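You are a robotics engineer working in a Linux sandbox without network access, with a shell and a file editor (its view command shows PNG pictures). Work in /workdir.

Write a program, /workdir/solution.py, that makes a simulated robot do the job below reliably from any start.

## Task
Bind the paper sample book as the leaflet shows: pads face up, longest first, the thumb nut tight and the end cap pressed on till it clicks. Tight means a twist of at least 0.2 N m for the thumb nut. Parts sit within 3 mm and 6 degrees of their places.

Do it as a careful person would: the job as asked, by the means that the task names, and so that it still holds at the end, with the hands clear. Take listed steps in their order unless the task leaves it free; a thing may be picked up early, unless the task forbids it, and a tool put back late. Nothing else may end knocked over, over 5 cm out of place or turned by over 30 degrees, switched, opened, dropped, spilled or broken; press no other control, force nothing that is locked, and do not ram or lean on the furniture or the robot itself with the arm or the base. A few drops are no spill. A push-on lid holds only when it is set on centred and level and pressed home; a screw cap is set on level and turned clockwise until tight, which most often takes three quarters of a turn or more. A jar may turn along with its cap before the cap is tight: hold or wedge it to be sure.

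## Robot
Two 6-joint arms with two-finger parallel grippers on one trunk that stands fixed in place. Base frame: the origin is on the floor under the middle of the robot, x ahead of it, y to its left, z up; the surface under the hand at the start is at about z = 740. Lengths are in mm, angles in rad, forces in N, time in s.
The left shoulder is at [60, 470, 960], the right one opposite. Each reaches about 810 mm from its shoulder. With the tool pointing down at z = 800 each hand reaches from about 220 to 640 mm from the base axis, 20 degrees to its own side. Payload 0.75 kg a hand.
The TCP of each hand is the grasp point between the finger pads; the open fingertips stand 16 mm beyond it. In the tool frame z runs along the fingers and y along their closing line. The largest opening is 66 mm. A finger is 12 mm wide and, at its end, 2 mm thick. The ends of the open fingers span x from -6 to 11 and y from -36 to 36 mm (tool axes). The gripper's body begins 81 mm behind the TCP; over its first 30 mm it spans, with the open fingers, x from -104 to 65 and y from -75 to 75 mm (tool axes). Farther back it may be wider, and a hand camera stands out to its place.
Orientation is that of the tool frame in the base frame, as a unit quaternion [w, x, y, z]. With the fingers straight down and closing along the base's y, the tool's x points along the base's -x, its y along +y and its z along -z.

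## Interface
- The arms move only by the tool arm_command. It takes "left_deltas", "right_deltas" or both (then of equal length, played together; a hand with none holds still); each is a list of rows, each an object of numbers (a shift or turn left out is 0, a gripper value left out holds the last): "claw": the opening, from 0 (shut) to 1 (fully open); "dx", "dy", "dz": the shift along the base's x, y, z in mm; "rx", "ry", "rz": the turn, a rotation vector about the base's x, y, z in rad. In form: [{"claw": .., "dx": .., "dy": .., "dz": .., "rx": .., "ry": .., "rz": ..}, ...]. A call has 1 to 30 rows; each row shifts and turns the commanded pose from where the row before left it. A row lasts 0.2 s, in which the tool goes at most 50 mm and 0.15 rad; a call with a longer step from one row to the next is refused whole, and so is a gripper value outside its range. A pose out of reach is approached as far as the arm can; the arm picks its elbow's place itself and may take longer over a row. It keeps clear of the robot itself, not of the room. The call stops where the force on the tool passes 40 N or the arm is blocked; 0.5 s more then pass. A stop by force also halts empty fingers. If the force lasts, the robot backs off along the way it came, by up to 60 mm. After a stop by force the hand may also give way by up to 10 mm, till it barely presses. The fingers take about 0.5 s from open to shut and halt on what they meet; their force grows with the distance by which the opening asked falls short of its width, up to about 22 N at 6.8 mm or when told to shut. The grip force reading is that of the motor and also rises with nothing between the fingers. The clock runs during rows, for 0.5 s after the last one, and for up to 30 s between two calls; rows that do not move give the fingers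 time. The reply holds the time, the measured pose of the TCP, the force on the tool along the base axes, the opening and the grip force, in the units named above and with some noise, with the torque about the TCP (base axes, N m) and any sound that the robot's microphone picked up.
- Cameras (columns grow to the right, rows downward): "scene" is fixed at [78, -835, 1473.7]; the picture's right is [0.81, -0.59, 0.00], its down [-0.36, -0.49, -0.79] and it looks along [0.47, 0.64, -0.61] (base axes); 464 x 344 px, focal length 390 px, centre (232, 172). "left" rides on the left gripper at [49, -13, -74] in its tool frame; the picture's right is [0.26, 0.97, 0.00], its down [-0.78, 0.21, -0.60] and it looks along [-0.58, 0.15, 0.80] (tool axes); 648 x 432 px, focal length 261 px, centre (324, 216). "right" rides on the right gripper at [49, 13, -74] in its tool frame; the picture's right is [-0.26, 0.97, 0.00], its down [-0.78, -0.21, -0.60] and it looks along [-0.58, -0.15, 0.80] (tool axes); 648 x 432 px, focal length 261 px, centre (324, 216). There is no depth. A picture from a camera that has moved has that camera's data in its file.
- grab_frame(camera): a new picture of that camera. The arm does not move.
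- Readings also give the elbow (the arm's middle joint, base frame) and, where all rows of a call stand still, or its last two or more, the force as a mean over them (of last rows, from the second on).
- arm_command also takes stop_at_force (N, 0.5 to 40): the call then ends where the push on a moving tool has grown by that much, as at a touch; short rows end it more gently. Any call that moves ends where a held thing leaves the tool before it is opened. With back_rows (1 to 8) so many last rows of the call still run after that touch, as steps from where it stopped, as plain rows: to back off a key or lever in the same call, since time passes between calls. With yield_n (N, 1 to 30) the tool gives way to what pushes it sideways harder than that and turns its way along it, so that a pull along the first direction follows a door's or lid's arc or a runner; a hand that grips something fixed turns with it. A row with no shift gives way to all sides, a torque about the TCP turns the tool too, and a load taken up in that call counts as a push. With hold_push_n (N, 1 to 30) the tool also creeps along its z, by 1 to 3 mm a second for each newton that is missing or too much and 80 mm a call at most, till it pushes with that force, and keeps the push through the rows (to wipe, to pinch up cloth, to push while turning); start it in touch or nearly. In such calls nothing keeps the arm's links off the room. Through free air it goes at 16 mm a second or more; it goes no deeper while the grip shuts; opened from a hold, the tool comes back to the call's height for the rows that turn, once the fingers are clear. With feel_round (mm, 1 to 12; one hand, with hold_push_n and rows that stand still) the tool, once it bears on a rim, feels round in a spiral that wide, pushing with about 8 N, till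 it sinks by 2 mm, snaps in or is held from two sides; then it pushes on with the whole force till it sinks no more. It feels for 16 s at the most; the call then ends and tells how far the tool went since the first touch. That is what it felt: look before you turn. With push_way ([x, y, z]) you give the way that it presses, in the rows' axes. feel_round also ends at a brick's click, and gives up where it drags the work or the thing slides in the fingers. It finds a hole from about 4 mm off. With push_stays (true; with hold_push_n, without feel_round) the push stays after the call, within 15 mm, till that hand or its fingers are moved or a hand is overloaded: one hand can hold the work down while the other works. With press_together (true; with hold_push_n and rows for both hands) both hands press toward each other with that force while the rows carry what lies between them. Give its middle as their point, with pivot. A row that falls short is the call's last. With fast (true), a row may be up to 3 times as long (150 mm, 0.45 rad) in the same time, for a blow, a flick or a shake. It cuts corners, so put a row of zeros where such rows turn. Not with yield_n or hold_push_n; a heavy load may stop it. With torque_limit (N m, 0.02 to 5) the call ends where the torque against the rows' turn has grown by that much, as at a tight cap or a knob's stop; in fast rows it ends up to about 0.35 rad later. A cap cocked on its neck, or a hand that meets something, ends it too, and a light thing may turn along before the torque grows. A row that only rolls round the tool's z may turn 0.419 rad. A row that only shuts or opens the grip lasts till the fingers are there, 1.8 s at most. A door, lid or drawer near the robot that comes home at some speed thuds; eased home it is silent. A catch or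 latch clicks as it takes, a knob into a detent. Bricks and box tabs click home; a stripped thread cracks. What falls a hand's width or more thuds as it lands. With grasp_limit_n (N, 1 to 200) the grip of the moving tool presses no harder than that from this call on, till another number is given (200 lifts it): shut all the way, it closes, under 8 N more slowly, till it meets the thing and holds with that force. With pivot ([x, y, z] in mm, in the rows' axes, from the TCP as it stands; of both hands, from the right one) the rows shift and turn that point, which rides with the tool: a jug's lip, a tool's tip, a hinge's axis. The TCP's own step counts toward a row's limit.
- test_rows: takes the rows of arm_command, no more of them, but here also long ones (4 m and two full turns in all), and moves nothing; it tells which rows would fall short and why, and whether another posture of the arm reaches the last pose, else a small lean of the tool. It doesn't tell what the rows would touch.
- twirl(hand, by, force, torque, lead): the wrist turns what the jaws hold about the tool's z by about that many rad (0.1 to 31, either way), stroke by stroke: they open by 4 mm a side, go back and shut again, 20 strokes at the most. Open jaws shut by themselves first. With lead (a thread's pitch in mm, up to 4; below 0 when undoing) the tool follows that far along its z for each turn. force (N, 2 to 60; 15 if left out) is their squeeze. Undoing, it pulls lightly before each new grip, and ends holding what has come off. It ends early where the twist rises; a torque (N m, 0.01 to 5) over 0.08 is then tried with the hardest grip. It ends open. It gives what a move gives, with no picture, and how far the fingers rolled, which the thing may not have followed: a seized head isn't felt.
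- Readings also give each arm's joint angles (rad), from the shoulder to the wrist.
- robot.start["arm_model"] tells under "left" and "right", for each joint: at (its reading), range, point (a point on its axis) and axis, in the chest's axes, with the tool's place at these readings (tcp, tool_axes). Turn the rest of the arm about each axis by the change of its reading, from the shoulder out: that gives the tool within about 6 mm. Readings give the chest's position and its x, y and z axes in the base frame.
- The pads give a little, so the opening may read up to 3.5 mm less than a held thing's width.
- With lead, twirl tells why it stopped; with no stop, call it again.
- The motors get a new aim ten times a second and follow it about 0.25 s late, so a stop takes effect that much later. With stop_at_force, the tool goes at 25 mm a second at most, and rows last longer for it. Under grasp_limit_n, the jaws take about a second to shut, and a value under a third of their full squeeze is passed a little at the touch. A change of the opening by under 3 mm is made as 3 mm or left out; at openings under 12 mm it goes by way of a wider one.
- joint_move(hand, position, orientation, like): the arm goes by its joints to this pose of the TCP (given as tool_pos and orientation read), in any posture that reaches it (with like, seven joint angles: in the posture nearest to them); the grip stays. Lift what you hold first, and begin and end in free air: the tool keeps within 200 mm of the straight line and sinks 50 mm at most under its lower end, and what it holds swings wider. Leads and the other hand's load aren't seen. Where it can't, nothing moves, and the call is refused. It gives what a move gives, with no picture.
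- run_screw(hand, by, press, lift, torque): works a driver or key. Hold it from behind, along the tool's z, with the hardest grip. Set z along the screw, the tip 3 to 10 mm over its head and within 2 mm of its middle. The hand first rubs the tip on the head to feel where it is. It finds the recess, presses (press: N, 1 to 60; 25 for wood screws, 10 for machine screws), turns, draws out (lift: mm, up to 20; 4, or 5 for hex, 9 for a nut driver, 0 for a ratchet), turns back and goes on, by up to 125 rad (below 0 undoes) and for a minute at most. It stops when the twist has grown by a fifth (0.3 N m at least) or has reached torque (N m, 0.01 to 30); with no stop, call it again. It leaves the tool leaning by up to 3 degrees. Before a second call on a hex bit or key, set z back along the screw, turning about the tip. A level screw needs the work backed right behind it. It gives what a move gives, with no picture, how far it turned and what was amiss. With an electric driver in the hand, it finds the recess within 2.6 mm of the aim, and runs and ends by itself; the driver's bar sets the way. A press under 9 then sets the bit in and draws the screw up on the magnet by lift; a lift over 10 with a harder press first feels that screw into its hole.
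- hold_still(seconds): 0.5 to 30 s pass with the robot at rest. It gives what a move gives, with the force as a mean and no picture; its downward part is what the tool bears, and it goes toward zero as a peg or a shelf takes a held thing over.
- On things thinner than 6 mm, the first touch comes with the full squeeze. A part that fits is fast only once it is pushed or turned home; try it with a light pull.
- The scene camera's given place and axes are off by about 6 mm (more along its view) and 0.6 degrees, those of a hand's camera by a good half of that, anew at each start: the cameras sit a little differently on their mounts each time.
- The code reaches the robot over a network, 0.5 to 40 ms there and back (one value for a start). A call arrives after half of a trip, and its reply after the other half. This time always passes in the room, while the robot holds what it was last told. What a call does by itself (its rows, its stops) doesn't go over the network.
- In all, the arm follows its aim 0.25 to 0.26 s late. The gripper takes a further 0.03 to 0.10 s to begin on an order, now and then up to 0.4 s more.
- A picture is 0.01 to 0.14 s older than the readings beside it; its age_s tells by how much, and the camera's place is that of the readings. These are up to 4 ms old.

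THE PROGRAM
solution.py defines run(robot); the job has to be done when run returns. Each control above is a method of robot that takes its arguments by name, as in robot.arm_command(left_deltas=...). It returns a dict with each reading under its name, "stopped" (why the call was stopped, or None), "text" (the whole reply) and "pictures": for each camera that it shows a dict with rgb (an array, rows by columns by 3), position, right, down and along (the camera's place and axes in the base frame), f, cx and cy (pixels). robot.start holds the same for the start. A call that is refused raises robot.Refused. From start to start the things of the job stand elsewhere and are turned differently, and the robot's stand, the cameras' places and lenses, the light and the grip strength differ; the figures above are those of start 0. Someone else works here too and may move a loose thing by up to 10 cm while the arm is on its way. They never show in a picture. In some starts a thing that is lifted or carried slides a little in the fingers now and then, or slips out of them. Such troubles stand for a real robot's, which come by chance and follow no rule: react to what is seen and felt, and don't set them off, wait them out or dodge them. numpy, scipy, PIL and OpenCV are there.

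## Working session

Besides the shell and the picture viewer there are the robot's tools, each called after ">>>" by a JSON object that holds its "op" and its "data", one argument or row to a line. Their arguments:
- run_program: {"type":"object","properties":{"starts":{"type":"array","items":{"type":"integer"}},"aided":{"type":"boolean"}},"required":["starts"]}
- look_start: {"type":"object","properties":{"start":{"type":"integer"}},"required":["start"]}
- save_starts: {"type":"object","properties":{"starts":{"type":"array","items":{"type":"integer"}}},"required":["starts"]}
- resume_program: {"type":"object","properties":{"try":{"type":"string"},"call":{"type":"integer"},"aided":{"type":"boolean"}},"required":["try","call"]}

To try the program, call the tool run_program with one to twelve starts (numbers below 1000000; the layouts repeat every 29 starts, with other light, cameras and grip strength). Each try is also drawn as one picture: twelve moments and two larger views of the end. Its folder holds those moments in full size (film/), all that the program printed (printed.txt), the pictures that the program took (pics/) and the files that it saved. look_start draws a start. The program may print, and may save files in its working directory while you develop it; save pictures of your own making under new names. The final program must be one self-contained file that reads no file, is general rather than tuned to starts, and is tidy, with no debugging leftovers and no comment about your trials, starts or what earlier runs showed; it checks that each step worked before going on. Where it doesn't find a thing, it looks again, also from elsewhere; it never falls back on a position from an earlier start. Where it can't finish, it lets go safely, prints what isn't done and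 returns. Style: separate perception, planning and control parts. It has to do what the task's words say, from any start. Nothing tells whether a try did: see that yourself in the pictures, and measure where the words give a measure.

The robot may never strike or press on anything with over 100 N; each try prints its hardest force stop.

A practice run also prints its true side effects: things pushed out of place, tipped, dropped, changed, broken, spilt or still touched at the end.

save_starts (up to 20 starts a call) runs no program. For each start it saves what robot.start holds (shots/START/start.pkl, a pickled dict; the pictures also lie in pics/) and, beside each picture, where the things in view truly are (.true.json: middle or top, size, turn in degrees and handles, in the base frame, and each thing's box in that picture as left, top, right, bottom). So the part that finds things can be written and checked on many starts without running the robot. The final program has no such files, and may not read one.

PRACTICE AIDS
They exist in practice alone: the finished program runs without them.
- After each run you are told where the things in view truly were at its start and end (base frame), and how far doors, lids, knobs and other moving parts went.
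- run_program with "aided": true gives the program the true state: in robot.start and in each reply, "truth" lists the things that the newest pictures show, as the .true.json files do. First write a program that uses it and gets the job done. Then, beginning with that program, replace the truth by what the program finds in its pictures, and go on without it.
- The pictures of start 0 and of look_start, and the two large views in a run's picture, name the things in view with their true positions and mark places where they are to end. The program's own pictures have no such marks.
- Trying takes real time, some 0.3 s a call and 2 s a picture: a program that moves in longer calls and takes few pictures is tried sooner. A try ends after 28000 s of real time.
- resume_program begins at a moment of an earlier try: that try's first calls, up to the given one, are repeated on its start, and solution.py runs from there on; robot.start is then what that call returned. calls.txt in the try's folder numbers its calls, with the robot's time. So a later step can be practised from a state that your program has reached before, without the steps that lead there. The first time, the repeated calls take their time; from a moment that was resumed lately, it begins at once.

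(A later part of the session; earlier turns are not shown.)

```bash
cd /workdir && cat src/p50_planning.py src/p60_control.py
```

```text
# =============================================================================
# Planning: grasps, clearance, routes for the parts, and places to look from.
# =============================================================================

FULL_OPENING = 66.0
DOWN = pose(np.diag([-1.0, 1.0, -1.0]))  # fingers straight down, the camera toward -x
TIP_CORNERS = np.array([[7.7, 0.0, 15.8], [-2.5, 0.0, 15.0]])
HAND_BODY = np.array([[-104.0, -75.0, -220.0], [65.0, 75.0, -81.0]])
CAMERA_BODY = np.array([[45.0, -40.0, -81.0], [72.0, 40.0, -68.0]])
HOVER = 45.0
NUT_GRIP = 20.5  # height of the TCP over the nut's underside as it is turned


@dataclass
class Grasp:
    tool: np.ndarray  # in the part's frame, as the fingers come down
    held: np.ndarray  # the same, once they have shut and the part has turned flat against them
    width: float
    opening: float
    cost: float
    binding: bool  # whether the part can go on the posts in this grasp


def grasps_for(part):
    """Edge grasps: the tool leans about its closing line, away from the camera's side if positive."""
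    body, (long, wide, _), middle = part.body, part.size, part.body.middle[2]
    if body.round:
        holds = [(0.0, turn, wide, True) for turn in np.arange(24) * np.pi / 12]
    else:
        spots = [3.0, POST_PITCH / 2] + ([] if part is PLATE else [body.middle[0], body.high[0] - 14.0])
        holds = [(x, turn, wide, x in spots[:2]) for x in spots for turn in (0.0, np.pi)]
        holds += [(body.middle[0], turn, long, False) for turn in (-np.pi / 2, np.pi / 2) if long < 60.0]
    twists = [0.0] if body.round else [0.0, -0.17, 0.17]
    floor = max(2.0, body.low[2] - 0.5) if body.round else 0.3
    grasps = []
    for (x, turn, width, binding), lean, twist in product(holds, np.arange(-0.8, 0.7, 0.2).round(1), twists):
        span = (width + 10.0 * abs(np.sin(twist))) / np.cos(twist)
        if span > FULL_OPENING - 5.0:
            continue
        aslant = spin(1, lean) @ DOWN @ shift(0.0 if body.round else -FINGERTIP[0])
        back = (floor - middle - carry(aslant, TIP_CORNERS)[:, 2].min()) / np.cos(lean)
        held, tool = (shift(x, 0.0, middle) @ spin(2, turn + extra) @ aslant @ shift(z=-back) for extra in (0, twist))
        cost = 2.0 * (lean - 0.2 * (not body.round)) ** 2 + 8.0 * abs(twist) + abs(x - body.middle[0]) / 60.0
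        binding &= twist == 0.0 and (lean == 0.0 if body.round else abs(lean) < 0.5)
        grasps.append(Grasp(tool, held, width, min(FULL_OPENING, span + 18.0), cost, binding))
    return grasps


def strain(chain, tools):
    """How near tool poses come to the arm's limits and singularities; infinite beyond them."""
    q, spare = chain.solve(tools)
    room = np.minimum(q - chain.limits[:, 0], chain.limits[:, 1] - q)
    room[..., 4] = np.minimum(room[..., 4], q[..., 4] - 0.2)
    cost = np.exp(-np.maximum(room, 0.0) / 0.15).sum(axis=-1) + np.exp(-np.maximum(spare, 0.0) / 30.0) + 0.2 * q[..., 3] ** 2
    return np.where((room.min(axis=-1) > 0.025) & (spare > 3.0) & (np.abs(q[..., 3]) < 2.0), cost, np.inf)


def clearance(tools, opening, points, shut=None, load=None):
    """Least distance from the hand at these poses to the points, the table and the leaflet at its back.

    The fingers count from their opening to shut; load is a held part and its pose in the tool frame.
    """
    tools = tools.reshape(-1, 4, 4)
    corners = np.array(list(product(*HAND_BODY.T)) + list(product(*CAMERA_BODY.T)))
    if load:
        corners = np.vstack([corners, carry(load[1], np.array(list(product(*zip(load[0].body.low, load[0].body.high)))))])
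    corners = corners @ tools[:, :3, :3].transpose(0, 2, 1) + tools[:, None, :3, 3]
    height = corners[..., 2] - TABLE
    least = np.minimum(height, 0.8 * (735.0 + 0.7 * height - corners[..., 0])).min(axis=1)
    if len(points) == 0:
        return least

    def outside(box, spots):
        return np.maximum(box[0] - spots, spots - box[1]).max(axis=-1)

    seen = (points.astype(np.float32) - tools[:, None, :3, 3]) @ tools[:, :3, :3]
    x, y, back = seen[..., 0], np.abs(seen[..., 1]), FINGERTIP[2] - seen[..., 2]
    inner = np.reshape(opening if shut is None else shut, (-1, 1)) / 2
    outer = np.reshape(opening, (-1, 1)) / 2 + 3.0
    fingers = np.max([-back, -3.0 - 0.36 * back - x, x - 8.0 - 0.2 * back, inner - y, y - outer - 0.43 * back], axis=0)
    gaps = [fingers, outside(HAND_BODY, seen), outside(CAMERA_BODY, seen)]
    if load:
        gaps.append(load[0].body.outside(carry(inverse(load[1]), seen)))
    return np.minimum(least, np.min(gaps, axis=(0, 2)))


def backed(tools, distance):
    return tools @ shift(z=-distance)


def sight(target, turn, lean, distance, angle=0.3):
    """A tool pose whose camera has the target at a distance, and at an angle from the fingers' direction."""
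    ahead = np.array([49.0 - distance * np.sin(angle), 0.0, -75.0 + distance * np.cos(angle)])
    return shift(*target) @ spin(2, turn) @ spin(1, lean) @ DOWN @ shift(*-ahead)


def release_height(part):
    """A part is let go just over its seat, but never so low that the tall post could meet the hand."""
    return max(SEATS[part] + 1.5, 8.0)


@dataclass
class Route:
    hand: str
    grasp: Grasp
    cost: float
    spot: np.ndarray = None  # where the part is put down on its way; None if it goes to the posts


class Planner:
    def __init__(self, world, eyes):
        self.world, self.eyes = world, eyes
        self.grasps = {part: grasps_for(part) for part in PARTS + [POST]}

    def obstacles(self, without=(), near=None, within=260.0):
        places = [(thing, T) for thing, T in self.eyes.places() if thing not in without]
        points = np.vstack([carry(T, solid.skin()) for thing, T in places for solid in thing.solids] + [np.zeros((0, 3))])
        return points if near is None else points[length(points[:, :2] - near[:2]) < within]

    def pick_costs(self, hand, part, T, rails=np.zeros((0, 3)), touch=True):
        """What each of a part's grasps costs a hand where the part lies at T."""
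        chain, grasps = self.world.chain(hand), self.grasps[part]
        tools = T @ np.array([grasp.tool for grasp in grasps])
        costs = strain(chain, tools) + 0.3 * strain(chain, backed(tools, HOVER)) + [grasp.cost for grasp in grasps]
        fit = np.flatnonzero(np.isfinite(costs))
        if len(fit) and touch:
            openings, widths = np.array([[grasps[k].opening, grasps[k].width] for k in fit]).T
            rails = rails[rails[:, 2] > carry(T, part.body.rim)[:, 2].min() + 3.0]
            room = clearance(tools[fit], openings, np.vstack([self.obstacles([part], T[:3, 3]), rails]), widths)
            costs[fit] += np.where(room > 1.0, 4.0 * np.exp(-np.maximum(room, 0.0) / 4.0), 20.0 - 2.0 * room)
            costs[fit[room < -4.0]] = np.inf
        return costs

    def bind_costs(self, hand, part, stand):
        """What it costs a hand to bring a part down the posts in each of its grasps."""
        chain, grasps = self.world.chain(hand), self.grasps[part]
        held = np.array([grasp.held for grasp in grasps])
        costs = np.where([grasp.binding for grasp in grasps], 0.0, np.inf)
        for height in (release_height(part), TALL_POST + 25.0):
            if part.body.round:
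                costs += strain(chain, self.upright(hand, carry(stand, height * UP) + held[0, 2, 3] * UP, 0.0))
            else:
                costs += strain(chain, stand @ shift(z=height) @ held)
        if not part.body.round:
            costs += 1.5 * (held[:, 0, 0] > 0)  # the tall post is best seen on the camera's side
            costs += (held @ np.r_[FINGERTIP, 1.0])[:, 0] / 8.0  # a touch on the post tilts a part that is held far from it
        return costs

    def upright(self, hand, point, roll):
        """The tool straight down at a point, with its last joint at the given angle."""
        T = shift(*point) @ DOWN
        return T @ spin(2, roll - self.world.chain(hand).solve(T)[0][5])

    def can_bind(self, hand, stand):
        return all(np.isfinite(self.bind_costs(hand, part, stand)).any() for part in (SLABS[0], PLATE, NUT))

    def route(self, part, hands, rails=np.zeros((0, 3)), favoured=None):
        """The cheapest way for one of the hands to take a part to the posts, or else to a handier spot."""
        stand, T = self.world.poses[STAND], self.world.poses[part]
        binds = {hand: self.bind_costs(hand, part, stand) for hand in self.world.nominal}
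        bonus = [2.0 * (grasp is favoured) for grasp in self.grasps[part]]
        picks = {hand: self.pick_costs(hand, part, T, rails) - bonus for hand in hands}
        routes = []
        for hand in hands:
            costs = picks[hand] + binds[hand]
            routes.append(Route(hand, self.grasps[part][costs.argmin()], costs.min()))
        if min(route.cost for route in routes) > 12.0:
            spots, spot_costs = self.spots(part, binds)
            for hand in hands:
                for k in np.argsort(picks[hand])[:6]:
                    if np.isfinite(picks[hand][k]) and len(spots):
                        costs = spot_costs + strain(self.world.chain(hand), spots @ self.grasps[part][k].held)
                        costs += length(spots[:, :2, 3] - T[:2, 3]) / 500.0
                        routes.append(Route(hand, self.grasps[part][k], 8.0 + picks[hand][k] + costs.min(),
                                            spots[costs.argmin()]))
        best = min(routes, key=lambda route: route.cost)
        return best if np.isfinite(best.cost) else None

    def spots(self, part, binds):
        """Free places on the table from which a hand can bind the part, and their costs."""
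        body = part.body
        yaws = np.arange(12) * np.pi / 6
        spots = np.array([level(x, y, TABLE, yaw) for x in np.arange(260.0, 520.0, 24.0)
                          for y in np.arange(-480.0, 481.0, 24.0) for yaw in yaws]) @ shift(-body.middle[0])
        outline = body.skin()[::3] @ spots[:, :3, :3].transpose(0, 2, 1) + spots[:, None, :3, 3]
        room = self.eyes.floor.room(outline, self.obstacles([part])).min(axis=1)
        spots, room = spots[room > 22.0], room[room > 22.0]
        costs = np.full(len(spots), np.inf)
        for hand, bind in binds.items():
            for k in np.argsort(bind)[:1 if body.round else 4]:
                grasp = self.grasps[part][k]
                costs = np.minimum(costs, bind[k] + grasp.cost + strain(self.world.chain(hand), spots @ grasp.tool))
        costs += 4.0 * np.exp(-(room - 22.0) / 15.0)
        costs += 3.0 * np.exp(-(length(spots[:, :2, 3] - self.world.poses[STAND][:2, 3]) - 60.0) / 30.0)
        return spots[np.isfinite(costs)], costs[np.isfinite(costs)]

    def pull(self, part):
        """For a part out of reach: a hand, its pose with the tips on the part's top, and the shift to make."""
        T = self.world.poses[part]
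        top = carry(T, part.body.middle + part.size[2] / 2 * UP)
        hand = min(self.world.nominal, key=lambda h: length(top - self.world.nominal[h].base[:3, 3]))
        chain = self.world.chain(hand)
        toward = unit((chain.base[:3, 3] - top) * [1, 1, 0])
        across = unit(T[:3, 1] * [1, 1, 0]) * np.sign(T[:3, 1] @ toward)
        way = across if part.labelled and across @ toward > 0.5 else toward
        far = next((d for d in np.arange(10.0, 110.0, 10.0)
                    if self.pick_costs(hand, part, shift(*d * way) @ T).min() < 6.0), 110.0)
        tools = np.array([shift(*top) @ spin(2, np.arctan2(-toward[1], -toward[0])) @ spin(1, lean) @ DOWN
                          @ shift(*-TIP_CORNERS[0]) for lean in np.arange(-0.3, -0.91, -0.05)])
        costs = strain(chain, tools) + strain(chain, shift(z=25.0) @ tools) + np.arange(len(tools)) * 0.1
        return (hand, tools[costs.argmin()], (far + 8.0) * way) if np.isfinite(costs.min()) else None

    def drag(self):
        """For a stand out of reach: a hand, its grasp on a post, the shift to make, and where the stand ends."""
        stand = self.world.poses[STAND]
        loose = self.obstacles([STAND, *self.eyes.bound], stand[:3, 3], 400.0)
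        outline = STAND.body.rim[::4]
        options = []
        for x, way in product((0.0, POST_PITCH), circle(24)):
            T, cost = stand, 0.0
            for step in range(1, 26):
                tail = carry(T, np.array([x + 120.0, 0.0, 0.0]))
                post = carry(stand, np.array([x, 0.0, 0.0])) + 8.0 * step * way
                T = level(*post, np.arctan2(*(tail - post)[1::-1])) @ shift(-x)
                spots = carry(T, outline)
                swept = spots[STAND.body.outside(carry(inverse(stand), spots)) > 12.0]
                cost += 0.1 + 0.03 * (self.eyes.floor.room(swept, loose) < 3.0).sum()
                if min(length(T[:2, 3] - chain.base[:2, 3]) for chain in self.world.nominal.values()) < 572.0:
                    options.append((cost + abs(wrap(heading(T) - heading(stand))), x, 8.0 * step * way, T))
                    break
        stack = max([20.0] + [T[2, 3] + part.size[2] + 3.0 for part, T in self.eyes.bound.items()])
        for _, x, step, T in sorted(options, key=lambda option: option[0])[:20]:
            if x > 0.0 and stack > SHORT_POST - 15.0:
                continue
            post, choices = stand @ shift(x, 0.0, stack), []
            for hand in self.world.nominal:
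                costs = self.pick_costs(hand, POST, post) + self.pick_costs(hand, POST, shift(*step) @ post, touch=False)
                choices.append((costs.min(), hand, self.grasps[POST][costs.argmin()]))
            cost, hand, grasp = min(choices, key=lambda choice: choice[0])
            if cost < 20.0:
                return hand, post @ grasp.tool, step, T
        return None

    def lifted(self, arm):
        """The tool pose that has a part just taken up in free air, off the posts if it hung on them."""
        tool, stand = arm.tool(), self.world.poses[STAND]
        posts = carry(inverse(tool @ arm.grip) @ stand, np.array([[0.0, 0.0, 0.0], [POST_PITCH, 0.0, 0.0]]))
        posts[:, 2] = 0.0
        if arm.held.body.outside(posts).min() < 0.0:
            return shift(z=stand[2, 3] + TALL_POST + 20.0 - (tool @ arm.grip)[2, 3]) @ tool
        for inward in (0.0, 6.0, 12.0):
            lifted = shift(*inward * unit(arm.chain.base[:2, 3] - tool[:2, 3]), 35.0) @ tool
            if np.isfinite(strain(arm.chain, lifted)):
                break
        return lifted

    def path(self, arm, goal):
        """Postures by which an arm gets to a goal posture without touching anything."""
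        chain, points = arm.chain, self.obstacles([arm.held])
        load = arm.held and (arm.held, arm.grip)

        def room(a, b):
            count = int(np.abs(b - a).max() / 0.07) + 2
            tools = np.array([chain.tool(q) for q in np.linspace(a, b, count)])
            return clearance(tools, arm.opening, points, load=load).min()

        def raised(q, z):
            T = chain.tool(q)
            if T[2, 3] > z - 10.0:
                return q
            T[2, 3] = z
            T[:2, 3] += unit(chain.base[:2, 3] - T[:2, 3]) * max(0.0, 20.0 - chain.solve(T)[1])
            up = chain.solve(T)[0]
            return up if np.abs(up - q)[[3, 5]].max() < 0.8 else np.r_[up[:3], q[3:]]

        wanted = min(25.0, room(arm.q, arm.q) - 3.0, room(goal, goal) - 3.0)
        for z in (0.0, 840.0, 890.0, 930.0, 970.0, 1020.0):
            first, last = raised(arm.q, z), raised(goal, z)
            for way in ([first, goal], [last, goal], [first, last, goal]):
                way = [b for a, b in zip([arm.q] + way, way) if a is not b]
                if all(room(a, b) >= wanted for a, b in zip([arm.q] + way, way)):
                    return way
        return way

    def views(self, arm, thing, near, tools=None, wide=False):
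        """Tool poses from which a hand sees a thing well, the best and nearest to the pose near first."""
        chain, T = arm.chain, self.world.poses[thing]
        if tools is None:
            target = carry(T, np.array([14.0, 0.0, 50.0]) if thing is STAND else thing.body.middle)
            if near is not None and length(near[:2, 3] - target[:2]) < 90.0:
                target[:2] = (target[:2] + near[:2, 3]) / 2
            tools = np.array([sight(target, turn, lean, distance) for turn in np.arange(12) * np.pi / 6
                              for lean in (0.3, 0.0, -0.3) for distance in ((260.0, 330.0) if wide else (150.0, 200.0, 280.0))])
            tools = tools if near is None or wide else np.vstack([[backed(near, HOVER)], tools])
        q = arm.q if near is None else chain.solve(near)[0]
        costs = 0.1 * strain(chain, tools) + 0.1 * length((chain.solve(tools)[0] - q) * [2, 2, 2, 1, 1, 1])
        load = arm.held and (arm.held, arm.grip)
        points = self.obstacles([arm.held], T[:3, 3], 400.0)
        view, rated = self.eyes.view(arm), []
        for k in np.argsort(costs)[:30]:
            if np.isfinite(costs[k]) and clearance(tools[k], arm.opening, points, load=load)[0] > 14.0:
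                view.camera = tools[k] @ self.world.mounts[arm.hand]
                rated.append((costs[k] + view.doubt(self.eyes.look_of(thing), T, self.eyes.screens(thing, arm, tools[k])), k))
        return [tools[k] for _, k in sorted(rated)]

    def sweep(self, shifted=0.0):
        """Hands and tool poses from which the whole table is seen, strip by strip."""
        rows = (300.0, 400.0, 500.0, 600.0, 700.0)
        for hand, y, xs in (("left", 230.0, rows), ("right", -110.0, rows[::-1]), ("right", -460.0, rows)):
            for x in xs:
                target = np.array([x + shifted, y + shifted, TABLE])
                tools = np.array([sight(target, shifted / 150.0, lean, 410.0, 0.2) for lean in np.arange(0.2, -0.7, -0.1)])
                costs = strain(self.world.chain(hand), tools) + 0.15 * np.arange(len(tools))
                if np.isfinite(costs.min()):
                    yield hand, tools[costs.argmin()]


# =============================================================================
# Control: one soft arm, moved to true poses with its joints' friction made up for.
# =============================================================================

ROW_TIME = 0.2
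# Per joint: how far the command lies beyond the joint at rest, and the half width of its friction band.
FRICTION = np.array([[0.0, 2.5], [-20.0, 18.0], [-5.0, 4.5], [0.0, 3.0], [-3.0, 3.5], [0.0, 3.0]]) * 1e-3
SLIP = np.array([1.5, 2.0, 3.5, 3.0, 3.5, 3.0]) * 1e-3  # how far from that a joint may come to rest


class Arm:
    def __init__(self, robot, hand, world):
        self.robot, self.hand, self.world = robot, hand, world
        self.nominal = world.nominal[hand]
        self.held, self.grip = None, None  # the part in the fingers and its pose in the tool frame
        self.heard = ""
        self.lag = FRICTION.copy()
        self.lag_doubt = np.array([np.diag(d) ** 2 for d in ([2, 1], [8, 4], [4, 1.5], [2, 1], [3, 1], [2, 1])]) * 1e-6
        self.read(robot.start)
        self.command, self.synced = self.nominal.tool(self.q), False

    def read(self, reply):
        w, x, y, z = reply[self.hand + "_orientation"]
        read = pose(Rotation.from_quat([x, y, z, w]).as_matrix(), reply[self.hand + "_tool_pos"])
        self.q = self.angles_at(read, self.nominal.angles(reply[self.hand + "_joint angles"]), 0.0006)
        self.opening = reply[self.hand + "_grip_width"]
        self.reply = reply
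        self.heard += str(reply.get("heard", ""))

    def angles_at(self, read, q, doubt):
        """Joint angles that best agree with both a read tool pose and rougher angles."""
        weights = np.repeat([1 / 0.15, 1 / 0.0007], 3)
        A = np.vstack([self.nominal.jacobian(q) * weights[:, None], np.eye(6) / doubt])
        b = np.r_[difference(read, self.nominal.tool(q)) * weights, np.zeros(6)]
        return q + np.linalg.lstsq(A, b, rcond=None)[0]

    @property
    def chain(self):
        return self.world.chain(self.hand)

    def tool(self):
        return self.chain.tool(self.q)

    def aim(self, q, way):
        return q + self.lag[:, 0] + way * self.lag[:, 1]

    def learn(self, aim, way):
        """Updates the friction model from where a free move has ended."""
        for j, doubt in enumerate(self.lag_doubt):
            doubt += np.diag([0.0005, 0.0]) ** 2
            if way[j]:
                h = np.array([1.0, way[j]])
                variance = h @ doubt @ h + SLIP[j] ** 2
                surprise = np.clip(aim[j] - self.q[j] - h @ self.lag[j], -3.0 * variance ** 0.5, 3.0 * variance ** 0.5)
                gain = doubt @ h / variance
                self.lag[j] += gain * surprise
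                doubt -= np.outer(gain, h @ doubt)
        self.lag[:, 1] = np.clip(self.lag[:, 1], 0.4 * FRICTION[:, 1], 2.0 * FRICTION[:, 1])

    def swing(self, q, splits=2):
        """Goes by the joints to a posture; this also sets the commanded pose anew."""
        way = np.where(np.abs(q - self.q) > 0.02, np.sign(q - self.q), 0.0)
        aim = np.clip(self.aim(q, way), *self.nominal.limits.T)
        command, far = self.nominal.tool(aim), np.abs(q - self.q)[1:3].sum()
        x, y, z, w = Rotation.from_matrix(command[:3, :3]).as_quat().tolist()
        try:
            self.read(self.robot.joint_move(hand=self.hand, position=command[:3, 3].tolist(), orientation=[w, x, y, z],
                                            like=self.nominal.reading(aim)))
        except self.robot.Refused:
            if not splits:
                raise
            return self.swing((self.q + q) / 2, splits - 1) and self.swing(q, splits - 1)
        self.synced = not self.reply["stopped"]
        self.command = command if self.synced else self.nominal.tool(self.q)
        self.lag_doubt[:, 0, 0] += (0.5 * SLIP) ** 2
        self.lag_doubt[1] += (0.015 * far) ** 2 * np.array([[1.0, -0.7], [-0.7, 1.0]])
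        return self.synced

    def move(self, goal, speed=80.0, free=True, **options):
        """Moves the tool along a straight line; free tells that it should touch nothing."""
        chain, start = self.chain, self.tool()
        gap = difference(goal, start)
        count = int(max(length(gap[:3]), 200.0 * length(gap[3:])) / (speed * ROW_TIME)) + 1
        self.follow([chain.solve(blend(start, goal, (k + 1) / count))[0] for k in range(count)], free, **options)
        return difference(self.tool(), goal)

    def turn(self, turns, speed=30.0, free=True):
        """Turns some joints and leaves the others to their friction, which is the finest way to move."""
        count = int(length(self.chain.jacobian(self.q)[:3] @ turns) / (speed * ROW_TIME)) + 1
        self.follow(list(np.linspace(self.q, self.q + turns, count + 1)[1:]), free)

    def roll(self, angle, step=0.14, **options):
        """Turns the last joint's command on, and no other; tells whether nothing stopped it."""
        count = int(abs(angle) / step) + 1
        row = dict(zip(("rx", "ry", "rz"), (self.command[:3, 2] * angle / count).tolist()))
        self.command = self.command @ spin(2, angle)
        return self.send([row] * count + [{"dz": 0.0}], **options)

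    def twist(self):
        """The torque with which what is held resists a clockwise turn."""
        return -np.dot(self.reply[self.hand + "_ft_torque"], self.nominal.tool(self.q)[:3, 2])

    def press(self, force):
        """Pushes along the fingers for a while."""
        self.send([{"dz": 0.0}] * 12, hold_push_n=force)
        self.command, self.synced = self.nominal.tool(self.q), False

    def wiggle(self, joints, size, press):
        """Rocks joints of the wrist round their present angles while the shoulder presses the tool down."""
        q = self.q - np.eye(6)[1] * press / self.chain.jacobian(self.q)[2, 1]
        phases = np.linspace(0.0, 4 * np.pi, 13)[1:]
        postures = np.tile(q, (len(phases) + 1, 1))
        for k, joint in enumerate(joints):
            postures[:-1, joint] += size * phases / phases[-1] * np.cos(phases - k * np.pi / 2)
        self.follow(list(postures), False, sense=np.eye(6)[1])

    def turns_to(self, goal, point):
        """Turns of the shoulder and the wrist that put a point of the tool, and its roll, as at a goal pose."""
        chain, q, joints = self.chain, self.q.copy(), [1, 3, 4, 5]
        for _ in range(3):
            tool, J = chain.tool(q), chain.jacobian(q)
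            J[:3] += np.cross(J[3:].T, tool[:3, :3] @ point).T
            miss = np.r_[carry(goal, point) - carry(tool, point), difference(goal, tool)[5]]
            q[joints] += np.linalg.solve(J[[0, 1, 2, 5]][:, joints], miss)
        return q - self.q

    def follow(self, postures, free, sense=0.0, **options):
        """Goes through postures, one a row; sense tells which way joints that stay are to push."""
        steps = np.diff([self.q] + postures, axis=0)
        ways = np.where(np.abs(steps) > 3e-4 / len(steps), np.sign(steps), sense)
        aims = [self.aim(self.q, 0.8 * ways[0])] + [self.aim(q, way) for q, way in zip(postures, ways)]
        rows = []
        for aim in aims:
            command = self.nominal.tool(aim)
            step = difference(command, self.command)
            parts = int(max(length(step[:3]) / 49.0, length(step[3:]) / 0.148)) + 1
            rows += [dict(zip(("dx", "dy", "dz", "rx", "ry", "rz"), (step / parts).tolist()))] * parts
            self.command = command
        ended = self.send(rows + [{"dz": 0.0}], **options)
        if ended and free and self.synced and self.nominal.solve(self.command)[1] > 20.0:
            self.learn(aims[-1], ways[-1])

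    def send(self, rows, **options):
        """Plays rows; tells whether all of them ran."""
        for first in range(0, len(rows), 30):
            self.read(self.robot.arm_command(**{self.hand + "_deltas": rows[first:first + 30]}, **options))
            if self.reply["stopped"]:
                self.command, self.synced = self.nominal.tool(self.q), False
                return False
        return True

    def set_opening(self, opening):
        self.send([{"claw": float(np.clip(opening / FULL_OPENING, 0.0, 1.0))}])
```

```bash
cd /workdir && cat src/p70_task.py
```

```text
# =============================================================================
# The job: each step is tried, checked, and tried again where it went wrong.
# =============================================================================

PARKED = {"left": shift(290.0, 500.0, 1000.0) @ DOWN, "right": shift(290.0, -500.0, 1000.0) @ DOWN}
STROKE = 1.5 * np.pi  # an odd number of quarter turns, so that each new grip centres the nut the other way
TIGHT = 0.33  # N m as read, which includes the wrist's friction


class Stuck(Exception):
    """The job cannot go on."""


class Binder:
    def __init__(self, robot):
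        start = robot.start
        self.robot = robot
        self.world = World({hand: Chain(start["arm_model"][hand], start["chest position"]) for hand in PARKED})
        self.arms = {hand: Arm(robot, hand, self.world) for hand in PARKED}
        self.eyes = Eyes(robot, self.world, self.arms)
        self.planner = Planner(self.world, self.eyes)

    # ----- getting about -----

    def travel(self, arm, tool):
        for q in self.planner.path(arm, arm.chain.solve(tool)[0]):
            if not arm.swing(q):
                return False
        return True

    def park(self, arm):
        if length(arm.tool()[:3, 3] - PARKED[arm.hand][:3, 3]) > 60.0:
            self.travel(arm, PARKED[arm.hand])

    def use(self, hand):
        """The arm to work with, once the other is out of its way."""
        for arm in self.arms.values():
            if arm.hand != hand:
                self.park(arm)
        return self.arms[hand]

    def let_go(self, arm, opening=FULL_OPENING):
        arm.set_opening(opening)
        arm.held = None

    # ----- finding things -----

    def sweep(self, wanted, shifted=0.0, whole=False):
        """Looks over the table, strip by strip, till the wanted things are found."""
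        taken = []
        for hand, tool in self.planner.sweep(shifted):
            arm = self.use(hand)
            self.travel(arm, tool)
            picture = self.eyes.picture(arm)
            for thing in THINGS:
                if thing not in self.eyes.bound:
                    self.eyes.locate(arm, picture, thing, strict=True)
            taken.append((arm, arm.q, picture))
            if not whole and all(thing in self.world.poses for thing in wanted):
                break
        for arm, q, picture in taken:
            picture.camera = arm.chain.tool(q) @ self.world.mounts[arm.hand]
            self.eyes.floor.note(picture)

    def find(self, thing):
        for shifted in (0.0, 60.0, -45.0):
            if thing not in self.world.poses:
                self.sweep([thing], shifted)
        if thing not in self.world.poses:
            raise Stuck(f"the {thing.name} is nowhere to be seen")

    def inspect(self, arm, thing, near=None):
        """Looks closely at a thing, and from farther off if it is not where it was; gives the picture."""
        if arm.opening < FULL_OPENING - 5.0:
            arm.set_opening(FULL_OPENING)
        tried = []
        for wide in (False, True, True):
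            views = [T for T in self.planner.views(arm, thing, near, wide=wide)
                     if all(length(difference(T, other)[3:]) > 0.9 for other in tried)]
            if views:
                tried += views[:wide]
                self.travel(arm, views[0])
                picture = self.eyes.picture(arm)
                if self.eyes.locate(arm, picture, thing, strict=wide):
                    return picture
        self.world.forget(thing)
        return None

    # ----- moving things -----

    def bring_stand(self):
        """Makes sure that a hand reaches the posts."""
        for _ in range(5):
            self.find(STAND)
            if any(self.planner.can_bind(hand, self.world.poses[STAND]) for hand in self.arms):
                return
            plan = self.planner.drag()
            if plan is None:
                break
            arm = self.use(plan[0])
            if self.inspect(arm, STAND, plan[1]):
                plan = self.planner.drag()
                if plan and plan[0] == arm.hand:
                    self.drag_stand(arm, *plan[1:])
        raise Stuck("the stand's posts are out of reach")

    def drag_stand(self, arm, tool, step, end):
        arm.set_opening(24.0)
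        self.travel(arm, backed(tool, HOVER))
        arm.move(tool, 50.0)
        arm.set_opening(0.0)
        arm.move(shift(*step) @ arm.tool(), 40.0, free=False)
        arm.set_opening(24.0)
        arm.move(backed(arm.tool(), HOVER), free=False)
        self.world.put(STAND, end, [5.0, 5.0, 1.0, 0.01, 0.01, 0.15])
        self.inspect(arm, STAND)

    def pull(self, part):
        """Draws a part that lies too far off nearer, with the fingertips on its top."""
        plan = self.planner.pull(part)
        if plan is None:
            raise Stuck(f"the {part.name} is out of reach")
        arm = self.use(plan[0])
        plan = self.inspect(arm, part, plan[1]) and self.planner.pull(part)
        if plan and plan[0] == arm.hand:
            _, tool, step = plan
            arm.set_opening(20.0)
            self.travel(arm, shift(z=25.0) @ tool)
            arm.move(shift(z=8.0) @ tool, 50.0)
            arm.move(shift(z=-2.5) @ tool, 30.0, free=False)
            arm.move(shift(*step - 2.5 * UP) @ tool, 40.0, free=False)
            arm.move(shift(z=30.0) @ arm.tool(), free=False)
            self.world.put(part, shift(*step) @ self.world.poses[part], [8.0, 8.0, 1.0, 0.01, 0.01, 0.1])
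            self.inspect(arm, part)

    def pick(self, part, route):
        """Takes up a part after a last look at it; gives the route that then holds."""
        arm = self.use(route.hand)
        picture = self.inspect(arm, part, self.world.poses[part] @ route.grasp.tool)
        for _ in range(3):
            route = picture and self.planner.route(part, [arm.hand], picture.rails(), route.grasp)
            if not route:
                return None
            tool = self.world.poses[part] @ route.grasp.tool
            gap = difference(backed(tool, HOVER), arm.tool())
            if length(gap[:3]) < 25.0 and length(gap[3:]) < 0.2:
                break
            self.travel(arm, backed(tool, HOVER))
            closer = self.eyes.picture(arm)
            if not self.eyes.locate(arm, closer, part):
                break
            picture = closer
        if route.grasp.opening < arm.opening - 3.0:
            arm.set_opening(route.grasp.opening)
        arm.move(backed(tool, 14.0))
        for _ in range(3):
            miss = arm.move(backed(tool, 7.0), 40.0)
            if length(miss[:2]) < 2.0:
                break
        arm.move(tool, 30.0, free=False)
        if (arm.tool() - tool)[2, 3] > 1.0:
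            self.lower(arm, (arm.tool() - tool)[2, 3])
        arm.set_opening(0.0)
        arm.held = part
        arm.grip = inverse(arm.tool()) @ self.world.poses[part] @ route.grasp.tool @ inverse(route.grasp.held)
        arm.grip[1, 3] = inverse(route.grasp.held)[1, 3]
        lay = self.world.poses[part]
        self.world.forget(part)
        if -2.5 < route.grasp.width - arm.opening < 5.0:
            arm.move(self.planner.lifted(arm), free=False)
            if self.holds(arm) and (self.eyes.measure_grip(arm, self.eyes.picture(arm)) or part is CAP):
                return route
            if self.holds(arm):
                arm.move(tool, 40.0, free=False)
        self.let_go(arm, route.grasp.opening)
        arm.move(backed(tool, HOVER), free=False)
        self.world.put(part, lay, [8.0] * 3 + [0.1] * 3)
        return None

    def holds(self, arm):
        return arm.opening > min(arm.held.size[:2]) - 5.0

    def lose(self, arm):
        """The part has left the fingers, so it lies somewhere under the hand."""
        part, below = arm.held, arm.tool() @ arm.grip
        self.let_go(arm)
        self.world.put(part, level(*below[:2, 3], TABLE, heading(below)), World.UNKNOWN)

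    def put_down(self, arm, spot):
        part = arm.held
        self.travel(arm, shift(z=35.0) @ spot @ inverse(arm.grip))
        if not self.holds(arm):
            return self.lose(arm)
        self.eyes.measure_grip(arm, self.eyes.picture(arm))
        arm.move(shift(z=10.0) @ spot @ inverse(arm.grip))
        arm.move(shift(z=0.3) @ spot @ inverse(arm.grip), 30.0, free=False)
        self.world.put(part, arm.tool() @ arm.grip, [3.0] * 3 + [0.03] * 3)
        self.let_go(arm, min(FULL_OPENING, arm.opening + 20.0))
        arm.move(backed(arm.tool(), HOVER), free=False)

    # ----- binding -----

    def over_posts(self, arm, height, aside=(0.0, 0.0), roll=0.0):
        """The tool pose that has the held part in line with the posts, at a height over the base."""
        seat = self.world.poses[STAND] @ shift(*aside, height)
        if arm.held.body.round:
            tool = self.planner.upright(arm.hand, seat[:3, 3], roll)
            return tool @ shift(*-arm.grip[:3, 3])
        return seat @ inverse(arm.grip)

    def offset(self, arm):
        """The held part's pose in the stand's frame."""
        return inverse(self.world.poses[STAND]) @ arm.tool() @ arm.grip

    def aim(self, arm):
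        """Sees the stand and the held part in one picture, from just beside the posts."""
        tools = np.array([self.over_posts(arm, TALL_POST + high, far * way[:2])
                          for high in (22.0, 36.0) for far in (14.0, 28.0, 45.0) for way in circle(8)])
        for tool in self.planner.views(arm, STAND, self.over_posts(arm, TALL_POST), tools)[:3]:
            self.travel(arm, tool)
            if not self.holds(arm):
                return False
            picture = self.eyes.picture(arm)
            self.eyes.measure_grip(arm, picture)
            before = self.world.poses[STAND]
            if self.eyes.locate(arm, picture, STAND):
                return length(self.world.poses[STAND][:3, 3] - before[:3, 3]) < 20.0 or self.aim(arm)
        return False

    def line_up(self, arm):
        """Brings the held part to where a turn of the shoulder alone sets it on the tall post."""
        goal, hole = self.over_posts(arm, TALL_POST), arm.grip[:3, 3]
        q = arm.chain.solve(goal)[0]
        q[1] += 8.0 / arm.chain.jacobian(q)[2, 1]
        arm.move(arm.chain.tool(q), 60.0)
        for allowed in np.linspace(0.5, 1.0, 5):
            wrist = arm.turns_to(goal, hole) * [0, 0, 0, 1, 1, 1]
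            miss = length(arm.chain.jacobian(arm.q)[:3] @ wrist)
            if miss > 3.5 or self.offset(arm)[2, 3] < TALL_POST + 2.5:
                arm.move(arm.chain.tool(q), 30.0)
            elif miss > allowed:
                arm.turn(wrist)
            else:
                break

    def lower(self, arm, drop, speed=20.0):
        """Lowers the tool by the shoulder alone."""
        arm.turn(np.eye(6)[1] * -drop / arm.chain.jacobian(arm.q)[2, 1], speed, free=False)

    def reached(self, arm, height):
        """Looks whether the held part has got down to a height over the stand's base."""
        self.world.loosen(STAND, [0.7, 0.7, 0.0, 0.0, 0.0, 0.01])
        self.eyes.measure_grip(arm, self.eyes.picture(arm))
        return self.offset(arm)[2, 3] < height + 2.2

    def mount(self, arm):
        """Gets the held part's hole onto the tall post."""
        for _ in range(5):
            if not self.aim(arm):
                return False
            self.line_up(arm)
            self.lower(arm, self.offset(arm)[2, 3] - TALL_POST + 4.5)
            if self.reached(arm, TALL_POST - 4.5):
                return True
            arm.wiggle((3, 4), 0.012, 4.0)
            if self.reached(arm, TALL_POST - 4.5):
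                return True
            arm.move(shift(z=18.0) @ arm.tool(), free=False)
        return False

    def thread(self, arm, part):
        """Brings a pad, the cover or the plate down both posts."""
        if not self.mount(arm):
            return False
        bottom = release_height(part)
        for k in range(6):
            arm.move(self.over_posts(arm, SHORT_POST + 4.0), 50.0, free=False)
            arm.move(self.over_posts(arm, max(SHORT_POST - 5.0, bottom - 1.0)), 20.0, free=False)
            if self.reached(arm, max(SHORT_POST - 5.0, bottom - 1.0)):
                break
        arm.move(self.over_posts(arm, bottom), 50.0, free=False)
        self.let_go(arm, min(FULL_OPENING, arm.opening + 20.0))
        self.eyes.bound[part] = shift(z=SEATS[part])
        arm.move(shift(z=TALL_POST + 15.0 - bottom) @ arm.tool(), 150.0, free=False)
        return self.check_seat(arm, part)

    def check_seat(self, arm, part):
        """Looks whether the part that was just let go lies in its place on the stand."""
        picture = self.inspect(arm, STAND)
        if picture:
            seat = self.world.poses[STAND] @ self.eyes.bound[part]
            sighting = picture.fit(part, seat, [0.8] * 3 + [0.02] * 3, self.eyes.screens(part, arm))
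            if sighting and sighting.score > 0.45:
                miss = difference(sighting.pose, seat)
                if length(miss[:2]) < 3.0 and abs(miss[2]) < 5.0 and length(miss[3:]) < 0.08:
                    return True
        del self.eyes.bound[part]
        return False

    def stroke(self, arm):
        """Turns the held nut clockwise through one stroke, slowly once it bears; tells whether it is tight."""
        if arm.roll(STROKE / 2 - arm.q[5], torque_limit=0.12):
            return False
        while arm.q[5] < STROKE / 2 + 0.4:
            note('twist', arm.q[5], arm.twist())
            if arm.twist() > TIGHT:
                return True
            arm.roll(0.03)
        return False

    def regrip(self, arm):
        """Rolls the open fingers back and shuts them on the nut, where it is now seen to be."""
        nut = arm.tool() @ arm.grip
        arm.roll(-STROKE / 2 - arm.q[5])
        for _ in range(3):
            sighting = self.eyes.picture(arm).fit(NUT, nut, [2.0] * 3 + [0.005] * 3, self.eyes.screens(NUT, arm))
            note('nut', sighting, sighting and inverse(self.world.poses[STAND]) @ sighting.pose, sighting and inverse(arm.tool()) @ sighting.pose)
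            if sighting and sighting.fair:
                nut = sighting.pose
            goal = self.planner.upright(arm.hand, nut[:3, 3] + NUT_GRIP * UP, arm.q[5])
            if np.abs(difference(goal, arm.tool())[:3]).max() < 1.5:
                break
            arm.move(goal, 30.0)
        arm.set_opening(0.0)
        arm.held, arm.grip = NUT, inverse(arm.tool()) @ nut

    def screw_on(self, arm, part):
        if not self.mount(arm):
            return False
        arm.roll(-STROKE / 2 - arm.q[5])
        arm.move(self.over_posts(arm, THREAD_START - 1.5, roll=arm.q[5]), 30.0, free=False)
        for _ in range(16):
            tight = self.stroke(arm)
            if tight:
                checkpoint(self, 'tight')
                self.eyes.picture(arm)
            self.let_go(arm, 44.0)
            if tight:
                self.eyes.bound[part] = shift(z=SEATS[part])
                arm.move(backed(arm.tool(), HOVER), free=False)
                return self.check_seat(arm, part)
            self.regrip(arm)
        raise Stuck("nut")

    def press_on(self, arm, part):
        arm.heard = ""
        if not self.mount(arm):
            return False
        self.lower(arm, self.offset(arm)[2, 3] - SEATS[part])
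        for force in (10.0, 16.0, 23.0, 30.0):
            if arm.heard:
                break
            arm.press(force)
        self.let_go(arm, 34.0)
        self.eyes.bound[part] = shift(z=SEATS[part])
        arm.move(backed(arm.tool(), HOVER), free=False)
        return self.check_seat(arm, part)

    def bind(self, part):
        fit = {NUT: self.screw_on, CAP: self.press_on}.get(part, self.thread)
        for _ in range(12):
            self.bring_stand()
            self.find(part)
            route = self.planner.route(part, list(self.arms))
            if route is None:
                self.pull(part)
                continue
            route = self.pick(part, route)
            if route is None:
                continue
            arm = self.arms[route.hand]
            if route.spot is not None:
                self.put_down(arm, route.spot)
            elif fit(arm, part):
                return
            elif arm.held and not self.holds(arm):
                self.lose(arm)
            elif arm.held:
                raise Stuck("set aside")
        raise Stuck(f"the {part.name} would not go on")

    def work(self):
        self.sweep(THINGS, whole=True)
        for part in PARTS:
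            self.bind(part)


def run(robot):
    binder = Binder(robot)
    try:
        binder.work()
    except Stuck as trouble:
        print("Not done:", trouble)
    for arm in binder.arms.values():
        binder.park(arm)
```

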